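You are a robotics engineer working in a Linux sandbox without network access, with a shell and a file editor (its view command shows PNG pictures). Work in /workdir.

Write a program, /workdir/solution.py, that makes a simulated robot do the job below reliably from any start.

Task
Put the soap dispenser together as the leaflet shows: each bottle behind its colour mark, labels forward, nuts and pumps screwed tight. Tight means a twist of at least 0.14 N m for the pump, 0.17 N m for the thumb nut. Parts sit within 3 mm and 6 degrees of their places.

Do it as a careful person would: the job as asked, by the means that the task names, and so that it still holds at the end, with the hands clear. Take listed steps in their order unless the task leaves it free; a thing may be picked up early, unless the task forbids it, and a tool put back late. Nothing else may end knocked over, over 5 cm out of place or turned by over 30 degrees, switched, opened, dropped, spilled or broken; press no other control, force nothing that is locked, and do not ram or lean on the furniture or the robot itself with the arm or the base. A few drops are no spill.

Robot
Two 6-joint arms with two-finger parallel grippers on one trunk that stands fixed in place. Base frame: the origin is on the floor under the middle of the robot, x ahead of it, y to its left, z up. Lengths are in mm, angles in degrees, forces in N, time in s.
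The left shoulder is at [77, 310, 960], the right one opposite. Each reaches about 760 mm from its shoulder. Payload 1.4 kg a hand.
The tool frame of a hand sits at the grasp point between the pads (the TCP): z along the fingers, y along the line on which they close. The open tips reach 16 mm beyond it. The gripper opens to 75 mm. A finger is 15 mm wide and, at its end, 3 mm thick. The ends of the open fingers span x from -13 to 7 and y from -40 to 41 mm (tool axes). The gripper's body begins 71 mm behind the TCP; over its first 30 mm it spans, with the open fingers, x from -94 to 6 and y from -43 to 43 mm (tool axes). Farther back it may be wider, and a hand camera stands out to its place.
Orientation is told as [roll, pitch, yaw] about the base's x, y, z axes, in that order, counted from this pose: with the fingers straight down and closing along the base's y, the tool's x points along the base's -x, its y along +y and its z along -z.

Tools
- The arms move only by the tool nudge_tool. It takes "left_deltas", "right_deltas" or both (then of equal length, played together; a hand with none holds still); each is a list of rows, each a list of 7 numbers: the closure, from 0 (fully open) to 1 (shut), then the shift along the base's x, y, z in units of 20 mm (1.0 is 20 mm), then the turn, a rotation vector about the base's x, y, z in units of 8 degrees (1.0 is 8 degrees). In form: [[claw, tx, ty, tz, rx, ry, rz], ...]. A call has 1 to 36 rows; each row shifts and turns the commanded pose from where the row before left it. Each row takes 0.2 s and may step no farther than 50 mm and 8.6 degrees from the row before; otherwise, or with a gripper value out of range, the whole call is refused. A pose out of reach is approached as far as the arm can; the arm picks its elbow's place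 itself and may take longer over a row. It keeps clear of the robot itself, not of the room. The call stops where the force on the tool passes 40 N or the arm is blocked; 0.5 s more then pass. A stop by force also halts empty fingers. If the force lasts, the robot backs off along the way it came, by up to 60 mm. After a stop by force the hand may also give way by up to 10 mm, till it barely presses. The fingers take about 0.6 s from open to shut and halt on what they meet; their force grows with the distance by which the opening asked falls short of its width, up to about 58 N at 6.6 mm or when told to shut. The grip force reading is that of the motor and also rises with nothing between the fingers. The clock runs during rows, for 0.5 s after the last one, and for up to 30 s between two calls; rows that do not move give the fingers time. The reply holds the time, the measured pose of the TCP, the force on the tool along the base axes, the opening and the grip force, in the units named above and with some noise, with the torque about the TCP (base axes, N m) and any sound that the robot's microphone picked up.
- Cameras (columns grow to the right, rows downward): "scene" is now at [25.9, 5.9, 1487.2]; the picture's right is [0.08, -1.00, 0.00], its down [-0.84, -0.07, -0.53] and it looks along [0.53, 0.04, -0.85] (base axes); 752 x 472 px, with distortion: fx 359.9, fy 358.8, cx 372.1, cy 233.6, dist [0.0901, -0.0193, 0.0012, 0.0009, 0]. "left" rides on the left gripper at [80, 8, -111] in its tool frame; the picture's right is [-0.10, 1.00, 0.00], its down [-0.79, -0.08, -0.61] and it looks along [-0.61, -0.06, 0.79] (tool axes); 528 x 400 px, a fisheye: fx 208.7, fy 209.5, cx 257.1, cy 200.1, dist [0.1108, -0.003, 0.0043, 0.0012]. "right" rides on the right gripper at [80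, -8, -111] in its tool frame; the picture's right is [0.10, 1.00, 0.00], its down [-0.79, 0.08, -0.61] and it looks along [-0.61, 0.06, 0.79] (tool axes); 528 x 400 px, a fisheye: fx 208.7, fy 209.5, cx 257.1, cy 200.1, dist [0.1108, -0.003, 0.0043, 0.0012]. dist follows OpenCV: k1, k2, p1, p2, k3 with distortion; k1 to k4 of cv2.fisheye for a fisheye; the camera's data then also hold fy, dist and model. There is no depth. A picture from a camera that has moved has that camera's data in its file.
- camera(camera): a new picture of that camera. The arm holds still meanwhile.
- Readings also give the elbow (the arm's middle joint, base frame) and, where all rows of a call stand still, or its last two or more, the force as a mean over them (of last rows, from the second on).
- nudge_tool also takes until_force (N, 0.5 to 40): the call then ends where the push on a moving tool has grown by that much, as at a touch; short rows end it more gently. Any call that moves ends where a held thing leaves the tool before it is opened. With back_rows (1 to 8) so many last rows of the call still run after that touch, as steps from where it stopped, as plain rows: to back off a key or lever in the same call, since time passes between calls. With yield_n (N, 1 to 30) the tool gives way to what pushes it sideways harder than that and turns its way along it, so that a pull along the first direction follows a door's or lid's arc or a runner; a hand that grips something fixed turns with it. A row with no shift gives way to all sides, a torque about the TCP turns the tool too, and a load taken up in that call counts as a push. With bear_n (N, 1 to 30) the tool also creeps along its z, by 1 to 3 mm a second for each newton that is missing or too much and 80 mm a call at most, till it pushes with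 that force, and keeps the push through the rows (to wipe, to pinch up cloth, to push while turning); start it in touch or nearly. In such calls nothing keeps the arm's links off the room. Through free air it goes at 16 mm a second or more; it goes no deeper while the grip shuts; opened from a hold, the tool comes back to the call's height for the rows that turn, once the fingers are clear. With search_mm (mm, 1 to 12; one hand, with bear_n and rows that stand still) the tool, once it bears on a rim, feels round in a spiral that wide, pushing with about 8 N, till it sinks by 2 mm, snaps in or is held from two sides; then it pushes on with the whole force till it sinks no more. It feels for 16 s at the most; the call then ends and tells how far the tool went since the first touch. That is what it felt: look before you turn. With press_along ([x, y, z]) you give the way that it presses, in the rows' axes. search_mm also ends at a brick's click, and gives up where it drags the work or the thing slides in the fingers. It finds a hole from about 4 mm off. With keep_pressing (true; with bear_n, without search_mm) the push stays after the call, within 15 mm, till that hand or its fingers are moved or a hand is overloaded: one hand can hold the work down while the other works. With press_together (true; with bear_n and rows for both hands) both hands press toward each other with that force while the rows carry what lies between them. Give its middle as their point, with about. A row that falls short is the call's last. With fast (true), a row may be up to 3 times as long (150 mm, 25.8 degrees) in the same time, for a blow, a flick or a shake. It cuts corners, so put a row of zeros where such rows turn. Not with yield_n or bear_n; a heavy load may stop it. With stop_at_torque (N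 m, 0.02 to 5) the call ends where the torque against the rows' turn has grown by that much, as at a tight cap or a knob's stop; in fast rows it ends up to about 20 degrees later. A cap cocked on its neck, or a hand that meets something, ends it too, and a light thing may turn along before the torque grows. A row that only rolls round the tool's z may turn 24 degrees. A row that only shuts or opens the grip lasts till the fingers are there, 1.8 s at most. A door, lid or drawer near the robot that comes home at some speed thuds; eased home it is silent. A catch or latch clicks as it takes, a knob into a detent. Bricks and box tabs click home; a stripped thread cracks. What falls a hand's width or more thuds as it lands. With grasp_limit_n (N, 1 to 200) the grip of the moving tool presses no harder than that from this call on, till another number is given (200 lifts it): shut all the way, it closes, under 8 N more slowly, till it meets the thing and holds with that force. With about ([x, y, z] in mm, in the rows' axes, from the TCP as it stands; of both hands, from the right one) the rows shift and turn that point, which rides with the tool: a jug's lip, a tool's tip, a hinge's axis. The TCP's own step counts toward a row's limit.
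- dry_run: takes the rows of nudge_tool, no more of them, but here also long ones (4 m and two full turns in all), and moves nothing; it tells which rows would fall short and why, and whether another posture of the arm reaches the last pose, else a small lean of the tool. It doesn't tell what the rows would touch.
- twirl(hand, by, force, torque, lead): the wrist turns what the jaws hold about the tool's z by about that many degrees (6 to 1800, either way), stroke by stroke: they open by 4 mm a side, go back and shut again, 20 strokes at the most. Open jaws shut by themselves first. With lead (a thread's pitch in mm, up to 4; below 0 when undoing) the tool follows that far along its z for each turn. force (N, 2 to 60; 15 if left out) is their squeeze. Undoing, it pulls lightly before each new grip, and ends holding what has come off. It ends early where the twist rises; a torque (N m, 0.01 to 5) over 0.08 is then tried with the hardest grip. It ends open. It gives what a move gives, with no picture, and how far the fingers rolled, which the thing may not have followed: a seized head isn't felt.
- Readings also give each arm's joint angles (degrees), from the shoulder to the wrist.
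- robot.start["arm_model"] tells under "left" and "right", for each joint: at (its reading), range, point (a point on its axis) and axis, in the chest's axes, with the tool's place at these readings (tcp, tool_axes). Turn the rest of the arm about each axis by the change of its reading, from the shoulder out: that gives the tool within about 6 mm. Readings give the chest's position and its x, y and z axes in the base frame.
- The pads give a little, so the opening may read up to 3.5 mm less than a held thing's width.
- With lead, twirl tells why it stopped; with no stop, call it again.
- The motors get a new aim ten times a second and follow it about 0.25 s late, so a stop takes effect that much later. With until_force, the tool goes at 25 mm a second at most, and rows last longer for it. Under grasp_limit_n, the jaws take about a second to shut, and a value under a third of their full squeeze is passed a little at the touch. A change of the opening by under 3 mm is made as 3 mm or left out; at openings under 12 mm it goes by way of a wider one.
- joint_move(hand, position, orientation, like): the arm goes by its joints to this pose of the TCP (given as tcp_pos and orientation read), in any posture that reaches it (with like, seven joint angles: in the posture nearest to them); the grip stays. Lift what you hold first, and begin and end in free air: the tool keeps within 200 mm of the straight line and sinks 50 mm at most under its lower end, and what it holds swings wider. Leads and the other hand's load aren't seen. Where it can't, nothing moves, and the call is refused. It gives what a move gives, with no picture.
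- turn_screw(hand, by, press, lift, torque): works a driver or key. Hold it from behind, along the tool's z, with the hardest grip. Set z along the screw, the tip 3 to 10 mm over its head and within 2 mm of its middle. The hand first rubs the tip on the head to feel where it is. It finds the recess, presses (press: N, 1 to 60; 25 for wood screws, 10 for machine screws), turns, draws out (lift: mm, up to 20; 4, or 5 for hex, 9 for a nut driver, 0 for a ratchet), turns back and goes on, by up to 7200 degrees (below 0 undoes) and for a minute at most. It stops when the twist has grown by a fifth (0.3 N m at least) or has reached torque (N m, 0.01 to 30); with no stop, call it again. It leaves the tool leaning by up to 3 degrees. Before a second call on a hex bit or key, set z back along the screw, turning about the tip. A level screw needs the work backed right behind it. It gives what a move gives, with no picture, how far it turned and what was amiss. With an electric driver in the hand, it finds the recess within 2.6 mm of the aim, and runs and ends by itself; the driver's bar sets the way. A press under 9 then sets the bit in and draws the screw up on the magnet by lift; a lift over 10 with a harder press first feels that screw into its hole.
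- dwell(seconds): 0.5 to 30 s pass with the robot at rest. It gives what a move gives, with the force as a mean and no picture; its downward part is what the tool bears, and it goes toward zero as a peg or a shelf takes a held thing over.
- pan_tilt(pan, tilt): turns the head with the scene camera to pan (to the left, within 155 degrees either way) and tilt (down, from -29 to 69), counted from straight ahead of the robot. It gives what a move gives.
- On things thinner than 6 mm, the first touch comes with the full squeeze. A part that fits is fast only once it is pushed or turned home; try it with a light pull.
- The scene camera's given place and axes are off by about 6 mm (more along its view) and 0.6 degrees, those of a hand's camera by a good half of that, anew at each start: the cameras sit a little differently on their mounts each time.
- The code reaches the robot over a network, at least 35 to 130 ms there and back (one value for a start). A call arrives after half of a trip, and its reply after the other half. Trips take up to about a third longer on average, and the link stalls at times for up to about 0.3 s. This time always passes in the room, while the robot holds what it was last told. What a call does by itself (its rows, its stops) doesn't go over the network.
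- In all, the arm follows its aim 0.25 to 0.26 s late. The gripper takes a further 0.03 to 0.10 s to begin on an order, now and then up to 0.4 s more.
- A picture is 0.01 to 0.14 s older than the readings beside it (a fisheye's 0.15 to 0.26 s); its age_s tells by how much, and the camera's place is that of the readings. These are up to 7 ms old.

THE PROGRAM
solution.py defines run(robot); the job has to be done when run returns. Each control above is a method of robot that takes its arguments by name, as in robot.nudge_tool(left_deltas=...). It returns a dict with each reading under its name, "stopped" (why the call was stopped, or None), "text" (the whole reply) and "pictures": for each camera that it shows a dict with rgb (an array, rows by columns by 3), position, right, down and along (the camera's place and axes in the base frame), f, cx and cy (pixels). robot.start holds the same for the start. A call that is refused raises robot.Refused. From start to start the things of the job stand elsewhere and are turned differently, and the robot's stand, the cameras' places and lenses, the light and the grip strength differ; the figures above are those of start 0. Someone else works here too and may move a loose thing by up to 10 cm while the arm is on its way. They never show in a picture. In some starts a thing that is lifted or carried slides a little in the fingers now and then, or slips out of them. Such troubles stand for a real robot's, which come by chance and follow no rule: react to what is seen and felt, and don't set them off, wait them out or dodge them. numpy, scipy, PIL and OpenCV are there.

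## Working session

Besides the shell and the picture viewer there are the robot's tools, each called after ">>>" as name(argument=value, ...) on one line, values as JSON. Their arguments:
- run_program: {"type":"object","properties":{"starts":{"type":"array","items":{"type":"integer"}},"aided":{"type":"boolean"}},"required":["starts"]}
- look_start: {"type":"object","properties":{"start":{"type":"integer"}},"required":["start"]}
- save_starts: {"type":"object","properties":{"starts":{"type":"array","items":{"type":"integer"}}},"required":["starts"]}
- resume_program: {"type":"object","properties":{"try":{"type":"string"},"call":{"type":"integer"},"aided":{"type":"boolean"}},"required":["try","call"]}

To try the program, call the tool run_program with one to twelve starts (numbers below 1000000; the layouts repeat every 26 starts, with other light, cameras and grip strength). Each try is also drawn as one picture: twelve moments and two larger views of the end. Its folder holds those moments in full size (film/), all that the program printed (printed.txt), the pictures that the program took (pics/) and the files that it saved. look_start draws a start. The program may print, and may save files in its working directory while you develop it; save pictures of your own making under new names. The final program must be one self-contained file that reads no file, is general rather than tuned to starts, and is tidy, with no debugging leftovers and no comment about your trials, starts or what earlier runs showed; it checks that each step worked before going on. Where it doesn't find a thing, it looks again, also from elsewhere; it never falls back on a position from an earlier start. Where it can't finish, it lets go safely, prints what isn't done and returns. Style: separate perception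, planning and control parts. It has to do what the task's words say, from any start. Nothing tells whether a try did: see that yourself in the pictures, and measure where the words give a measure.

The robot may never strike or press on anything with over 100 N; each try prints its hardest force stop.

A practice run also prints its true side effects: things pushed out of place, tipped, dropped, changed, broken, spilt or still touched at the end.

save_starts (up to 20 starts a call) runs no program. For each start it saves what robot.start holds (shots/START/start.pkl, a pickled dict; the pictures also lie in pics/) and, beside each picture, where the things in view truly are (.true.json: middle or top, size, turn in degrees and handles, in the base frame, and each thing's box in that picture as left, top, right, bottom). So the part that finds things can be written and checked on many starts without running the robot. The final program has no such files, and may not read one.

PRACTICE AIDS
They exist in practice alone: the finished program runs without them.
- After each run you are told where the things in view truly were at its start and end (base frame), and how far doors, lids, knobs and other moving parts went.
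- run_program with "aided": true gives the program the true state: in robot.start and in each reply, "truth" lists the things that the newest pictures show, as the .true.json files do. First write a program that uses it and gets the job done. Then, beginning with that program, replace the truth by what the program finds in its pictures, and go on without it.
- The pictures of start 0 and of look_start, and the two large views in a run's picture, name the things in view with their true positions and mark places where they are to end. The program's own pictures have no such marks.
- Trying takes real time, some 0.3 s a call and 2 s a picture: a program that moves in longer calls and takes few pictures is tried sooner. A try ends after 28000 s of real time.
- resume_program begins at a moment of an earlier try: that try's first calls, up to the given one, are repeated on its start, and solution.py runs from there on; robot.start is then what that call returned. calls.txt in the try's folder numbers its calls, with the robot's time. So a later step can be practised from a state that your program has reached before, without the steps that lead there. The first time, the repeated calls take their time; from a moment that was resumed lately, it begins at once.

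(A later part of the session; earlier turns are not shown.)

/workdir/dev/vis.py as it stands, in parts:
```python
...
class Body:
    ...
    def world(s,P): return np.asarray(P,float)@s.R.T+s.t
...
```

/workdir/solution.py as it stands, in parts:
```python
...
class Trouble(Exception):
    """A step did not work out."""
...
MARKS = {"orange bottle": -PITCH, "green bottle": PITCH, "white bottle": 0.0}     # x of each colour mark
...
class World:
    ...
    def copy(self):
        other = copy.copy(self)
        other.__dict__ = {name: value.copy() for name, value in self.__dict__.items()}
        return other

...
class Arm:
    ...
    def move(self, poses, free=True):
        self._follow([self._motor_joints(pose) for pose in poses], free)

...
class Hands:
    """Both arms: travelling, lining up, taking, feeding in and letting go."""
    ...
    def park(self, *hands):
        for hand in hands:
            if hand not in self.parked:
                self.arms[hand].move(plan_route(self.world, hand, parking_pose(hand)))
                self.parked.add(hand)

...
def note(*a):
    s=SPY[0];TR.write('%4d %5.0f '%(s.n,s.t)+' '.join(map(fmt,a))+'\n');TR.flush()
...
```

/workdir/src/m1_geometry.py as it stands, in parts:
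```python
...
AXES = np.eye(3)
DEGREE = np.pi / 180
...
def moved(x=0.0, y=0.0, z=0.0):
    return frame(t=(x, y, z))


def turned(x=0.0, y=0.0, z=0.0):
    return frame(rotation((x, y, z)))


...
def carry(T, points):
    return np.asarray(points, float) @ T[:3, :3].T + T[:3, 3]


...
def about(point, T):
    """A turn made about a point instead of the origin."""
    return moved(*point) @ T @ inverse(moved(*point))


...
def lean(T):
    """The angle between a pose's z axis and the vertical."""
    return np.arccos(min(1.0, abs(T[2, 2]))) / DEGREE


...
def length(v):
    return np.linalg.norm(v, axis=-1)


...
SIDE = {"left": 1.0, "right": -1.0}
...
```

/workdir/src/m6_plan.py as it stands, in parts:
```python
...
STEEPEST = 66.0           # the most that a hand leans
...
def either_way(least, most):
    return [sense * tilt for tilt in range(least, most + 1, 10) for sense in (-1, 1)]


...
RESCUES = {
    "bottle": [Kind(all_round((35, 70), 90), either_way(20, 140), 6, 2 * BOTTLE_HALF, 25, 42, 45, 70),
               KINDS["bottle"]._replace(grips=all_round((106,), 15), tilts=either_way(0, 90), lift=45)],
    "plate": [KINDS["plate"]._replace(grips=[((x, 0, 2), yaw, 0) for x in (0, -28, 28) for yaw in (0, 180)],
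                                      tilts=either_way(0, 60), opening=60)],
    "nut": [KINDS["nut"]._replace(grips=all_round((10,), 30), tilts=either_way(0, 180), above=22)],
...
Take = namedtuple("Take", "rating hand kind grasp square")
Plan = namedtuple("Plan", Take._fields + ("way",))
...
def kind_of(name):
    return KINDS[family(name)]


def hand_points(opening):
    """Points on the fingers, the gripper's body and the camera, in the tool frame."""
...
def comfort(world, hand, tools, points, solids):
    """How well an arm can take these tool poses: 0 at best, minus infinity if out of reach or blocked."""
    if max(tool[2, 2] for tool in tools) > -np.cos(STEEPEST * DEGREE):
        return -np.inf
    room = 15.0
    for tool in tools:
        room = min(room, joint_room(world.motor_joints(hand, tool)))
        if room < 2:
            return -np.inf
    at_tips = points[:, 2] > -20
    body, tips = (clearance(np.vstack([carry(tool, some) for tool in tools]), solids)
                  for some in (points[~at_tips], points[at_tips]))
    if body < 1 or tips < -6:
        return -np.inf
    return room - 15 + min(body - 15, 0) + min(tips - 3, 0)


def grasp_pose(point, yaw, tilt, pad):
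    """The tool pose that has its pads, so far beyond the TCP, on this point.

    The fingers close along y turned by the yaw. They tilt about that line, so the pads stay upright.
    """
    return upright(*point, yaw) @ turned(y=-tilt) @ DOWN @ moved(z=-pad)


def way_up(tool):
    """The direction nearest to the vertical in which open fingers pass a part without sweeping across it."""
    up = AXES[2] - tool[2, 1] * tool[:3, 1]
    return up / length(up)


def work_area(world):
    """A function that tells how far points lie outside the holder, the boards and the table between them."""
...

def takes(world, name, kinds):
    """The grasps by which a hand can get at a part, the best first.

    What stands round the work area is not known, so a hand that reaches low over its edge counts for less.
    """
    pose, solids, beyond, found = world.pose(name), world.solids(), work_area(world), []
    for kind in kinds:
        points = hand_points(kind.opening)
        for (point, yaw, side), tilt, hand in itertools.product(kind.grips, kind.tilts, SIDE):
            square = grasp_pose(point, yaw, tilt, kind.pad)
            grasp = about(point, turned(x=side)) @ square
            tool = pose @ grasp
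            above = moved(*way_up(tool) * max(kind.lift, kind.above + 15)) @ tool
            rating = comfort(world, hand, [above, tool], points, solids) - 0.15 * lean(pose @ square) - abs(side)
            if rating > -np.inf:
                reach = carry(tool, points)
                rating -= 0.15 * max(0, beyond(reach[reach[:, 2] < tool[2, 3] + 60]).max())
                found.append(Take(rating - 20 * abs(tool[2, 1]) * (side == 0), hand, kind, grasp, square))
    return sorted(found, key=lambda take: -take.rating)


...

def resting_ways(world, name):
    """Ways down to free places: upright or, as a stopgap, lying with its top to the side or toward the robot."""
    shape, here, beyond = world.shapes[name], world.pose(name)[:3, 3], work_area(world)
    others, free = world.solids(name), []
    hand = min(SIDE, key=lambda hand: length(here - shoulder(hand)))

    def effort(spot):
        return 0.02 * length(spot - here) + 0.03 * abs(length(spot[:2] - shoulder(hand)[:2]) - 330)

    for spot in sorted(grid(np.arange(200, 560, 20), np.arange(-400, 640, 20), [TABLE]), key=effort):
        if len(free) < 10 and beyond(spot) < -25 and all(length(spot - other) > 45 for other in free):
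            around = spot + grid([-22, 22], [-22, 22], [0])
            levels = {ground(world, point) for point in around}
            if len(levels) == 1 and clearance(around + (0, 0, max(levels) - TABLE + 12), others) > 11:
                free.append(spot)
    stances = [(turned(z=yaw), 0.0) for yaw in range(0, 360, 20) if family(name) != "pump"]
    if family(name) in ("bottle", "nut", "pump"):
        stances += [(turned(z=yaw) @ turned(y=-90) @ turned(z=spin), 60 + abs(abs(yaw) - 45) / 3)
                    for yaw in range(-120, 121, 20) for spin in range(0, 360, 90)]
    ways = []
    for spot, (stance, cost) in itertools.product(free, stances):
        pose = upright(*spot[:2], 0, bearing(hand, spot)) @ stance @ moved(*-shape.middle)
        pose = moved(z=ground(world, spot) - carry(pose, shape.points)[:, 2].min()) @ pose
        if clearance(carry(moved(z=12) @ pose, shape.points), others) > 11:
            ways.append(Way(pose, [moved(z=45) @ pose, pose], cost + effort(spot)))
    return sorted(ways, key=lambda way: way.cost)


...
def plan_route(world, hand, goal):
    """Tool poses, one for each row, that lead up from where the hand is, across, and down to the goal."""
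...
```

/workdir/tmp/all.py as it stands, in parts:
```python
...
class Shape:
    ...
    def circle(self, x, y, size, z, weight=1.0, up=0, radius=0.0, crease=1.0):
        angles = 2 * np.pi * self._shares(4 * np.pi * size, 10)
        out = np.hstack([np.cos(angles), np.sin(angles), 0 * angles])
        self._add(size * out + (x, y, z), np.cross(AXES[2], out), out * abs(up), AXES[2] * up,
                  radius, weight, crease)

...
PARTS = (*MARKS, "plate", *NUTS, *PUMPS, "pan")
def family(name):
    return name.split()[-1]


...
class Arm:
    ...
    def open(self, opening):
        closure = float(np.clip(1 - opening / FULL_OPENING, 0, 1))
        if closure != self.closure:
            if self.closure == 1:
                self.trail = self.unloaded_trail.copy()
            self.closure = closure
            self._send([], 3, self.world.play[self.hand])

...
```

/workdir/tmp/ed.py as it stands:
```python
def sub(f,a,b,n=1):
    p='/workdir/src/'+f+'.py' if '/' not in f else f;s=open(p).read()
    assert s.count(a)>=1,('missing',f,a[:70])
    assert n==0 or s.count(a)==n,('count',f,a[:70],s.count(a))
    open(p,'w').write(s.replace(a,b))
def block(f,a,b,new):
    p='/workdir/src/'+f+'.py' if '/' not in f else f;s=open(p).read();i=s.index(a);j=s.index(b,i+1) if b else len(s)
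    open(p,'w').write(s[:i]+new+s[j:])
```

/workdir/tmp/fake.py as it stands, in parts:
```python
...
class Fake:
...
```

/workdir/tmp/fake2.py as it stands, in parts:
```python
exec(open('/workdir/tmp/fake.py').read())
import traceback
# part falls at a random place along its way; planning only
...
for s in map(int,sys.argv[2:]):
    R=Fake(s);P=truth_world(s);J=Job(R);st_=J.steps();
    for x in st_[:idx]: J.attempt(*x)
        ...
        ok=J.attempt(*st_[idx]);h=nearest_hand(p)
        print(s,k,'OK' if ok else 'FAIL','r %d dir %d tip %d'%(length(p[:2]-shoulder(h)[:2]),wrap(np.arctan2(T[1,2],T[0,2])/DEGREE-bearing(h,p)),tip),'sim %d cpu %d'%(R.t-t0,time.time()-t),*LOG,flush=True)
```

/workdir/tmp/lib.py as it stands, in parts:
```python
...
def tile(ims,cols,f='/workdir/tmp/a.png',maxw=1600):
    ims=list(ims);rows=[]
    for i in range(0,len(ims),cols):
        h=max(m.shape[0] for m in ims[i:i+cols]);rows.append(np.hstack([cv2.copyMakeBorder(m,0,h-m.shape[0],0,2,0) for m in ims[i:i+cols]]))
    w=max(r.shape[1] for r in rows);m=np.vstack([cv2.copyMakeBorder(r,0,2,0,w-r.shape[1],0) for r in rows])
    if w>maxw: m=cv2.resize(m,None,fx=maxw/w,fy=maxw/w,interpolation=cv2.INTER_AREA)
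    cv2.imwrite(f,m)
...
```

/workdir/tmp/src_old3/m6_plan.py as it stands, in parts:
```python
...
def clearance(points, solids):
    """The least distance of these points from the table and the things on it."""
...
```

```bash
cd /workdir; cat > tmp/t1.py <<'E'
exec(open('/workdir/tmp/ed.py').read())
F='src/m6_plan.py'
sub(F,"""    if max(tool[2, 2] for tool in tools) > -np.cos(STEEPEST * DEGREE):
        return -np.inf
""","""    steepest = np.arccos(min(1.0, *(-tool[2, 2] for tool in tools))) / DEGREE
    if steepest > STEEPEST:
        return -np.inf
""")
sub(F,"return room - 15 + min(body - 15, 0) + min(tips - 3, 0)","return room - 15 + min(body - 15, 0) + min(tips - 3, 0) - 0.5 * max(steepest - 45, 0)")
block(F,"def takes(world","def resting_ways(",'''def overhang(beyond, tool, points):
    """The cost of a hand reaching low over the edge of the work area, where unknown things stand."""
    points = carry(tool, points)
    return 0.15 * max(0, beyond(points[points[:, 2] < tool[2, 3] + 60]).max())


def takes(world, name, kinds):
    """The grasps by which a hand can get at a part, the best first."""
    pose, solids, beyond, found = world.pose(name), world.solids(), work_area(world), []
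    for kind in kinds:
        points = hand_points(kind.opening)
        for (point, yaw, side), tilt, hand in itertools.product(kind.grips, kind.tilts, SIDE):
            square = grasp_pose(point, yaw, tilt, kind.pad)
            grasp = about(point, turned(x=side)) @ square
            tool = pose @ grasp
            above = moved(*way_up(tool) * max(kind.lift, kind.above + 15)) @ tool
            rating = comfort(world, hand, [above, tool], points, solids)
            if rating > -np.inf:
                rating -= 0.15 * lean(pose @ square) + 55 * abs(tool[2, 1]) + overhang(beyond, tool, points)
                found.append(Take(rating, hand, kind, grasp, square))
    return sorted(found, key=lambda take: -take.rating)


def choose_grasp(world, name, ways, kinds):
    """The take and the way that suit both the place where a part is and where it is to go, or None."""
    others, beyond, best, plan = world.solids(name), work_area(world), -np.inf, None
    ways = [way for way in ways if name == "holder" or clearance(carry(way.poses[0], world.shapes[name].points), others) > 6]
    for take in takes(world, name, kinds):
        points = hand_points(take.kind.opening)
        for way in ways:
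            if take.rating - way.cost > best + 1:
                tools = [pose @ take.square for pose in way.poses]
                total = take.rating - way.cost + comfort(world, take.hand, tools, points, others)
                if total > best and total - overhang(beyond, tools[-1], points) > best:
                    best, plan = total - overhang(beyond, tools[-1], points), Plan(*take, way)
    return plan


''')
sub(F,"""    up = AXES[2] - tool[2, 1] * tool[:3, 1]
    return up / length(up)""","""    up = AXES[2] - tool[2, 1] * tool[:3, 1]
    return up / (length(up) + 1e-9)""")
E
python3 tmp/t1.py; export OMP_NUM_THREADS=1; (python3 tmp/fake2.py green_bottle 0 1 5 9 11 24 > tmp/fa.txt 2>&1 &) ; (python3 tmp/fake2.py first_pump 0 3 24; python3 tmp/fake2.py first_nut 0 3 24; python3 tmp/fake2.py plate 0 24 ) > tmp/fb.txt 2>&1; cat tmp/fa.txt tmp/fb.txt
```

```text
0 0 OK r 304 dir 33 tip 90 sim 89 cpu 4 grbo:lB30>60[-17,-7] grbo:l0>0[0,0]
0 1 OK r 344 dir -147 tip 90 sim 95 cpu 4 grbo:lB50>40[-13,0] grbo:l0>0[0,0]
0 2 OK r 400 dir 55 tip 90 sim 143 cpu 7 grbo:lB0>0[-11,0 COST] grbo:l30>60[-6,-7] grbo:l0>0[0,0]
0 3 OK r 459 dir 159 tip 90 sim 90 cpu 3 grbo:l40>50[-10,-2] grbo:l0>0[0,0]
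1 0 OK r 374 dir -135 tip 90 sim 87 cpu 3 grbo:lB40>50[-19,-2] grbo:l0>0[0,0]
1 1 OK r 343 dir -177 tip 90 sim 93 cpu 3 grbo:lB40>50[-12,-2] grbo:l0>0[0,0]
1 2 OK r 343 dir 103 tip 90 sim 89 cpu 4 grbo:lB40>50[-13,-5] grbo:l0>0[0,0]
1 3 OK r 425 dir 141 tip 90 sim 89 cpu 3 grbo:l40>50[-6,-2] grbo:l0>0[0,0]
0 0 OK r 496 dir -121 tip 90 sim 232 cpu 1 fipu:r40>50[-14,-7] (l10 230)
Could not screw the first pump on: no hand can get at the first pump.
0 1 FAIL r 581 dir -89 tip 90 sim 0 cpu 1 fipu:NONE fipu:NONE
Could not screw the first pump on: no hand can get at the first pump.
0 2 FAIL r 511 dir -154 tip 90 sim 0 cpu 1 fipu:NONE fipu:NONE
0 3 OK r 542 dir 11 tip 90 sim 225 cpu 2 fipu:l33>60[-37,-20] (l10 230)
Could not find the parts: 'first pump'.
Could not stand the holder within reach: 'first pump'.
Could not put the green bottle in: 'first pump'.
Could not put the white bottle in: 'first pump'.
Could not put the orange bottle in: 'first pump'.
Could not put the lock plate on: 'first pump'.
Could not screw the first nut on: 'first pump'.
Could not screw the second nut on: 'first pump'.
Traceback (most recent call last):
  File "/workdir/tmp/fake2.py", line 8, in <module>
    J.hands.park(*SIDE);snap=pickle.dumps((J.world.state,J.world.covariance));J0=copy.deepcopy((J.world.copy().__dict__,{h:{k:v for k,v in a.__dict__.items() if k not in('robot','world','reply')} for h,a in J.hands.arms.items()}))
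    ~~~~~~~~~~~~^^^^^^^
  File "/workdir/src/m8_hands.py", line 43, in park
    self.arms[hand].move(plan_route(self.world, hand, parking_pose(hand)))
    ~~~~~~~~~~~~~~~~~~~~^^^^^^^^^^^^^^^^^^^^^^^^^^^^^^^^^^^^^^^^^^^^^^^^^^
  File "/workdir/src/m7_arm.py", line 110, in move
    self._follow([self._motor_joints(pose) for pose in poses], free)
    ~~~~~~~~~~~~^^^^^^^^^^^^^^^^^^^^^^^^^^^^^^^^^^^^^^^^^^^^^^^^^^^^
  File "/workdir/src/m7_arm.py", line 95, in _follow
    self._send(commands, 2 + free, play)
    ~~~~~~~~~~^^^^^^^^^^^^^^^^^^^^^^^^^^
  File "<string>", line 15, in _send
  File "/workdir/src/m4_world.py", line 93, in parent
    return self.nodes[name].parent
           ~~~~~~~~~~^^^^^^
KeyError: 'first pump'
0 0 OK r 405 dir 172 tip 37 sim 304 cpu 2 finu:l7>30[-7,-1] (l0 240)
0 1 OK r 209 dir -145 tip 37 sim 307 cpu 2 finu:l32>60[-42,-19] (l0 240)
0 2 OK r 384 dir -76 tip 37 sim 313 cpu 2 finu:r7>30[-4,-5] (l0 240)
0 3 OK r 336 dir -10 tip 37 sim 305 cpu 2 finu:l13>50[-4,-6] (l0 240)
Could not find the parts: 'first nut'.
Could not stand the holder within reach: 'first nut'.
Could not put the green bottle in: 'first nut'.
Could not put the white bottle in: 'first nut'.
Could not put the orange bottle in: 'first nut'.
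Could not put the lock plate on: 'first nut'.
Traceback (most recent call last):
  File "/workdir/tmp/fake2.py", line 8, in <module>
    J.hands.park(*SIDE);snap=pickle.dumps((J.world.state,J.world.covariance));J0=copy.deepcopy((J.world.copy().__dict__,{h:{k:v for k,v in a.__dict__.items() if k not in('robot','world','reply')} for h,a in J.hands.arms.items()}))
    ~~~~~~~~~~~~^^^^^^^
  File "/workdir/src/m8_hands.py", line 43, in park
    self.arms[hand].move(plan_route(self.world, hand, parking_pose(hand)))
    ~~~~~~~~~~~~~~~~~~~~^^^^^^^^^^^^^^^^^^^^^^^^^^^^^^^^^^^^^^^^^^^^^^^^^^
  File "/workdir/src/m7_arm.py", line 110, in move
    self._follow([self._motor_joints(pose) for pose in poses], free)
    ~~~~~~~~~~~~^^^^^^^^^^^^^^^^^^^^^^^^^^^^^^^^^^^^^^^^^^^^^^^^^^^^
  File "/workdir/src/m7_arm.py", line 95, in _follow
    self._send(commands, 2 + free, play)
    ~~~~~~~~~~^^^^^^^^^^^^^^^^^^^^^^^^^^
  File "<string>", line 15, in _send
  File "/workdir/src/m4_world.py", line 93, in parent
    return self.nodes[name].parent
           ~~~~~~~~~~^^^^^^
KeyError: 'first nut'
Could not put the lock plate on: no hand can get at the plate.
0 0 FAIL r 403 dir -33 tip 0 sim 0 cpu 0 plpl:NONE plpl:NONE
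Could not put the lock plate on: no hand can get at the plate.
0 1 FAIL r 383 dir -35 tip 0 sim 0 cpu 0 plpl:NONE plpl:NONE
0 2 OK r 368 dir -22 tip 0 sim 43 cpu 0 plpl:r20>20[-10,0]
Could not put the lock plate on: no hand can get at the plate.
0 3 FAIL r 434 dir -33 tip 0 sim 0 cpu 0 plpl:NONE plpl:NONE
Could not put the lock plate on: no hand can get at the plate.
24 0 FAIL r 492 dir -27 tip 0 sim 0 cpu 0 plpl:NONE plpl:NONE
24 1 OK r 441 dir -20 tip 0 sim 43 cpu 0 plpl:r15>15[-8,0]
Could not put the lock plate on: no hand can get at the plate.
24 2 FAIL r 450 dir -29 tip 0 sim 0 cpu 0 plpl:NONE plpl:NONE
Could not put the lock plate on: no hand can get at the plate.
24 3 FAIL r 398 dir -32 tip 0 sim 0 cpu 0 plpl:NONE plpl:NONE
```

```bash
cd /workdir; cat > tmp/t1.py <<'E'
exec(open('/workdir/tmp/ed.py').read())
F='tmp/fake2.py'
sub(F,"    R=Fake(s);","    CUR[0]=None;R=Fake(s);")
sub(F,"        print(s,k,","""        if not ok:
            W=J.world;im=np.full((450,500,3),255,np.uint8)
            for n in W.shapes:
                for q in carry(W.pose(n),W.shapes[n].rows[:,:3]): cv2.circle(im,(int(310-q[1]/2),int(380-q[0]/2)),1 if n==name else 0,(0,0,255) if n==name else (0,0,0),-1)
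            cv2.putText(im,'%d %d takes %d ways %d'%(s,k,len(takes(W,name,RESCUES[family(name)])),len(resting_ways(W,name))),(5,70),0,.5,(255,0,0));IMS.append(im[50:310])
        print(s,k,""")
sub(F,"import traceback","IMS=[]")
open(F,'a').write("if IMS: tile(IMS[:9],3,'/workdir/tmp/f_%s.png'%family(name))\n")
E
python3 tmp/t1.py; export OMP_NUM_THREADS=1; cat tmp/fa.txt | tail -n +9; (python3 tmp/fake2.py plate 0 24 > tmp/fa.txt 2>&1 &) ; (python3 tmp/fake2.py first_pump 0 3 24 7 ) > tmp/fb.txt 2>&1; grep -v Could tmp/fb.txt
```

```text
5 0 OK r 286 dir 140 tip 90 sim 90 cpu 4 grbo:lB40>50[-10,-2] grbo:l0>0[0,0]
5 1 OK r 310 dir 29 tip 90 sim 87 cpu 3 grbo:lB30>60[-12,-20] grbo:l0>0[0,0]
5 2 OK r 294 dir 20 tip 90 sim 80 cpu 3 grbo:lB30>60[-13,-7] grbo:l0>0[0,0]
0 0 OK r 496 dir -121 tip 90 sim 232 cpu 2 fipu:r40>50[-14,-7] (l10 230)
0 1 FAIL r 581 dir -89 tip 90 sim 0 cpu 3 fipu:NONE fipu:NONE
0 2 FAIL r 511 dir -154 tip 90 sim 0 cpu 3 fipu:NONE fipu:NONE
0 3 OK r 542 dir 11 tip 90 sim 225 cpu 2 fipu:l33>60[-37,-20] (l10 230)
3 0 OK r 453 dir 98 tip 90 sim 245 cpu 1 fipu:r41>60[-49,-7] (l10 230)
3 1 OK r 436 dir -96 tip 90 sim 250 cpu 2 fipu:r30>60[-13,-7] (l10 230)
3 2 OK r 434 dir 21 tip 90 sim 354 cpu 8 fipu:NONE fipu:r5>30[-11,-7 COST] fipu:NONE fipu:l0>0[0,0 COST] fipu:l30>60[-5,-7] (l10 230)
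3 3 OK r 324 dir -37 tip 90 sim 290 cpu 5 fipu:NONE fipu:l21>36[-20,-12 COST] fipu:l45>45[-7,0] (l10 230)
24 0 OK r 531 dir 97 tip 90 sim 231 cpu 1 fipu:r41>50[-21,-2] (l10 230)
24 1 FAIL r 506 dir 14 tip 90 sim 129 cpu 6 fipu:NONE fipu:r21>36[-10,-9 COST] fipu:l52>60[-75,-19]
24 2 FAIL r 610 dir -21 tip 90 sim 0 cpu 1 fipu:NONE fipu:NONE
24 3 OK r 541 dir 86 tip 90 sim 244 cpu 1 fipu:l41>50[-23,-12] (l10 230)
7 0 OK r 454 dir -99 tip 90 sim 256 cpu 2 fipu:l40>50[-18,-2] (l10 230)
7 1 OK r 394 dir -115 tip 90 sim 298 cpu 3 fipu:r40>50[-12,-2] (l10 230)
7 2 OK r 451 dir 4 tip 90 sim 258 cpu 1 fipu:l30>60[-10,-10] (l10 230)
7 3 FAIL r 544 dir 69 tip 90 sim 0 cpu 2 fipu:NONE fipu:NONE
```

View /workdir/tmp/f_plate.png

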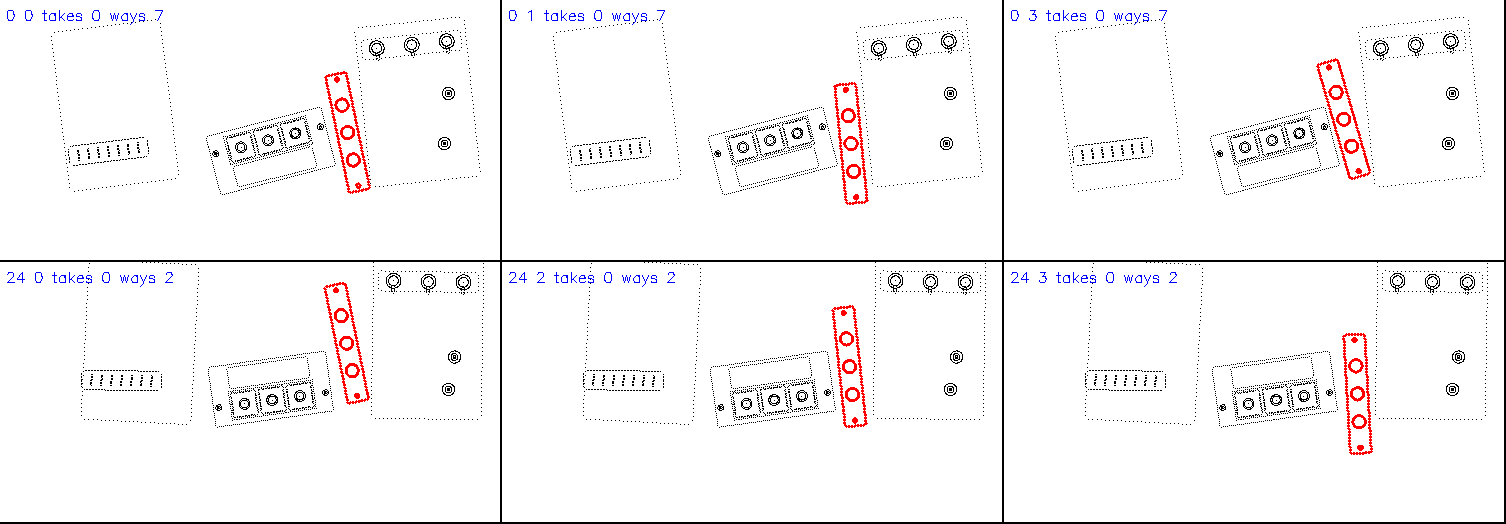

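```bash
cd /workdir; cat > tmp/t1.py <<'E'
exec(open('/workdir/tmp/ed.py').read())
F='src/m6_plan.py'
sub(F,"""for x in (0, -28, 28) for yaw in (0, 180)],
                                      tilts=either_way(0, 60), opening=60)],""","""for x in range(-72, 73, 24) for yaw in (0, 180)],
                                      tilts=either_way(0, 60))],""")
sub(F,"""                rating -= 0.15 * lean(pose @ square) + 55 * abs(tool[2, 1]) + overhang(beyond, tool, points)
""","""                rating -= 0.15 * lean(pose @ square) + 55 * abs(tool[2, 1]) + overhang(beyond, tool, points)
                rating -= 0.3 * abs(point[0]) * (name in PARTS)
""")
E
python3 tmp/t1.py; cat > tmp/drop.py <<'E'
# practice only: let parts fall on purpose
TRIES=4
RNG=[None]
def _rng():
    if RNG[0] is None: RNG[0]=np.random.default_rng(int(abs(np.sum(SPY[0].start['left_tcp_pos'])*10+np.sum(SPY[0].start['pictures']['scene']['rgb'][::50,::50]))))
    return RNG[0]
_bring=Hands.bring;_feed=Hands.feed;LATER=set()
def bring(s,hand,name,pose):
    if name in PENDING:
        r=_rng();PENDING.remove(name)
        if r.uniform()<HOVER and name!='pan': LATER.add(name)
        else:
            s.park(*(o for o in SIDE if o!=hand));route=plan_route(s.world,hand,pose@s.world.pose(hand,name));arm=s.arms[hand]
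            k=int(r.integers(1,max(2,len(route)-1)));arm.move(route[:k]);arm.closure=1-min(75,s.kinds[name].opening+8)/75;arm.trail=arm.unloaded_trail.copy()
            arm.move((route[k:]+route[-1:]*3)[:3]);note('INJECTED',name,k,len(route),arm.pose[:3,3]);s.kinds[name]=s.kinds[name]._replace(width=500);raise Trouble('injected drop')
    _bring(s,hand,name,pose)
def feed(s,hand,name,seat,points,feed_):
    if name in LATER:
        LATER.remove(name);s.arms[hand].open(min(75,s.kinds[name].opening+8));note('INJECTED at hover',name);s.kinds[name]=s.kinds[name]._replace(width=500);raise Trouble('injected drop')
    _feed(s,hand,name,seat,points,feed_)
Hands.bring=bring;Hands.feed=feed
_clear=Hands.clear
def clear(s):
    _clear(s)
    for n,k in s.kinds.items():
        if k.width==500: s.kinds[n]=kind_of(n)
Hands.clear=clear
HOVER=.2
E
cat > tmp/e20.py <<'E'
PENDING=set(MARKS);UNTIL=5
E
./mk.sh tmp/drop.py tmp/e20.py; cat mk.sh; python3 -c "exec(open('/workdir/solution.py').read().replace(\"open('trace.txt','w')\",'None'))"
```

```text
#!/bin/bash
# mk.sh experiment.py : build an experimental solution.py
cd /workdir; cat src/m*.py tmp/devtools.py "$@" > solution.py
```

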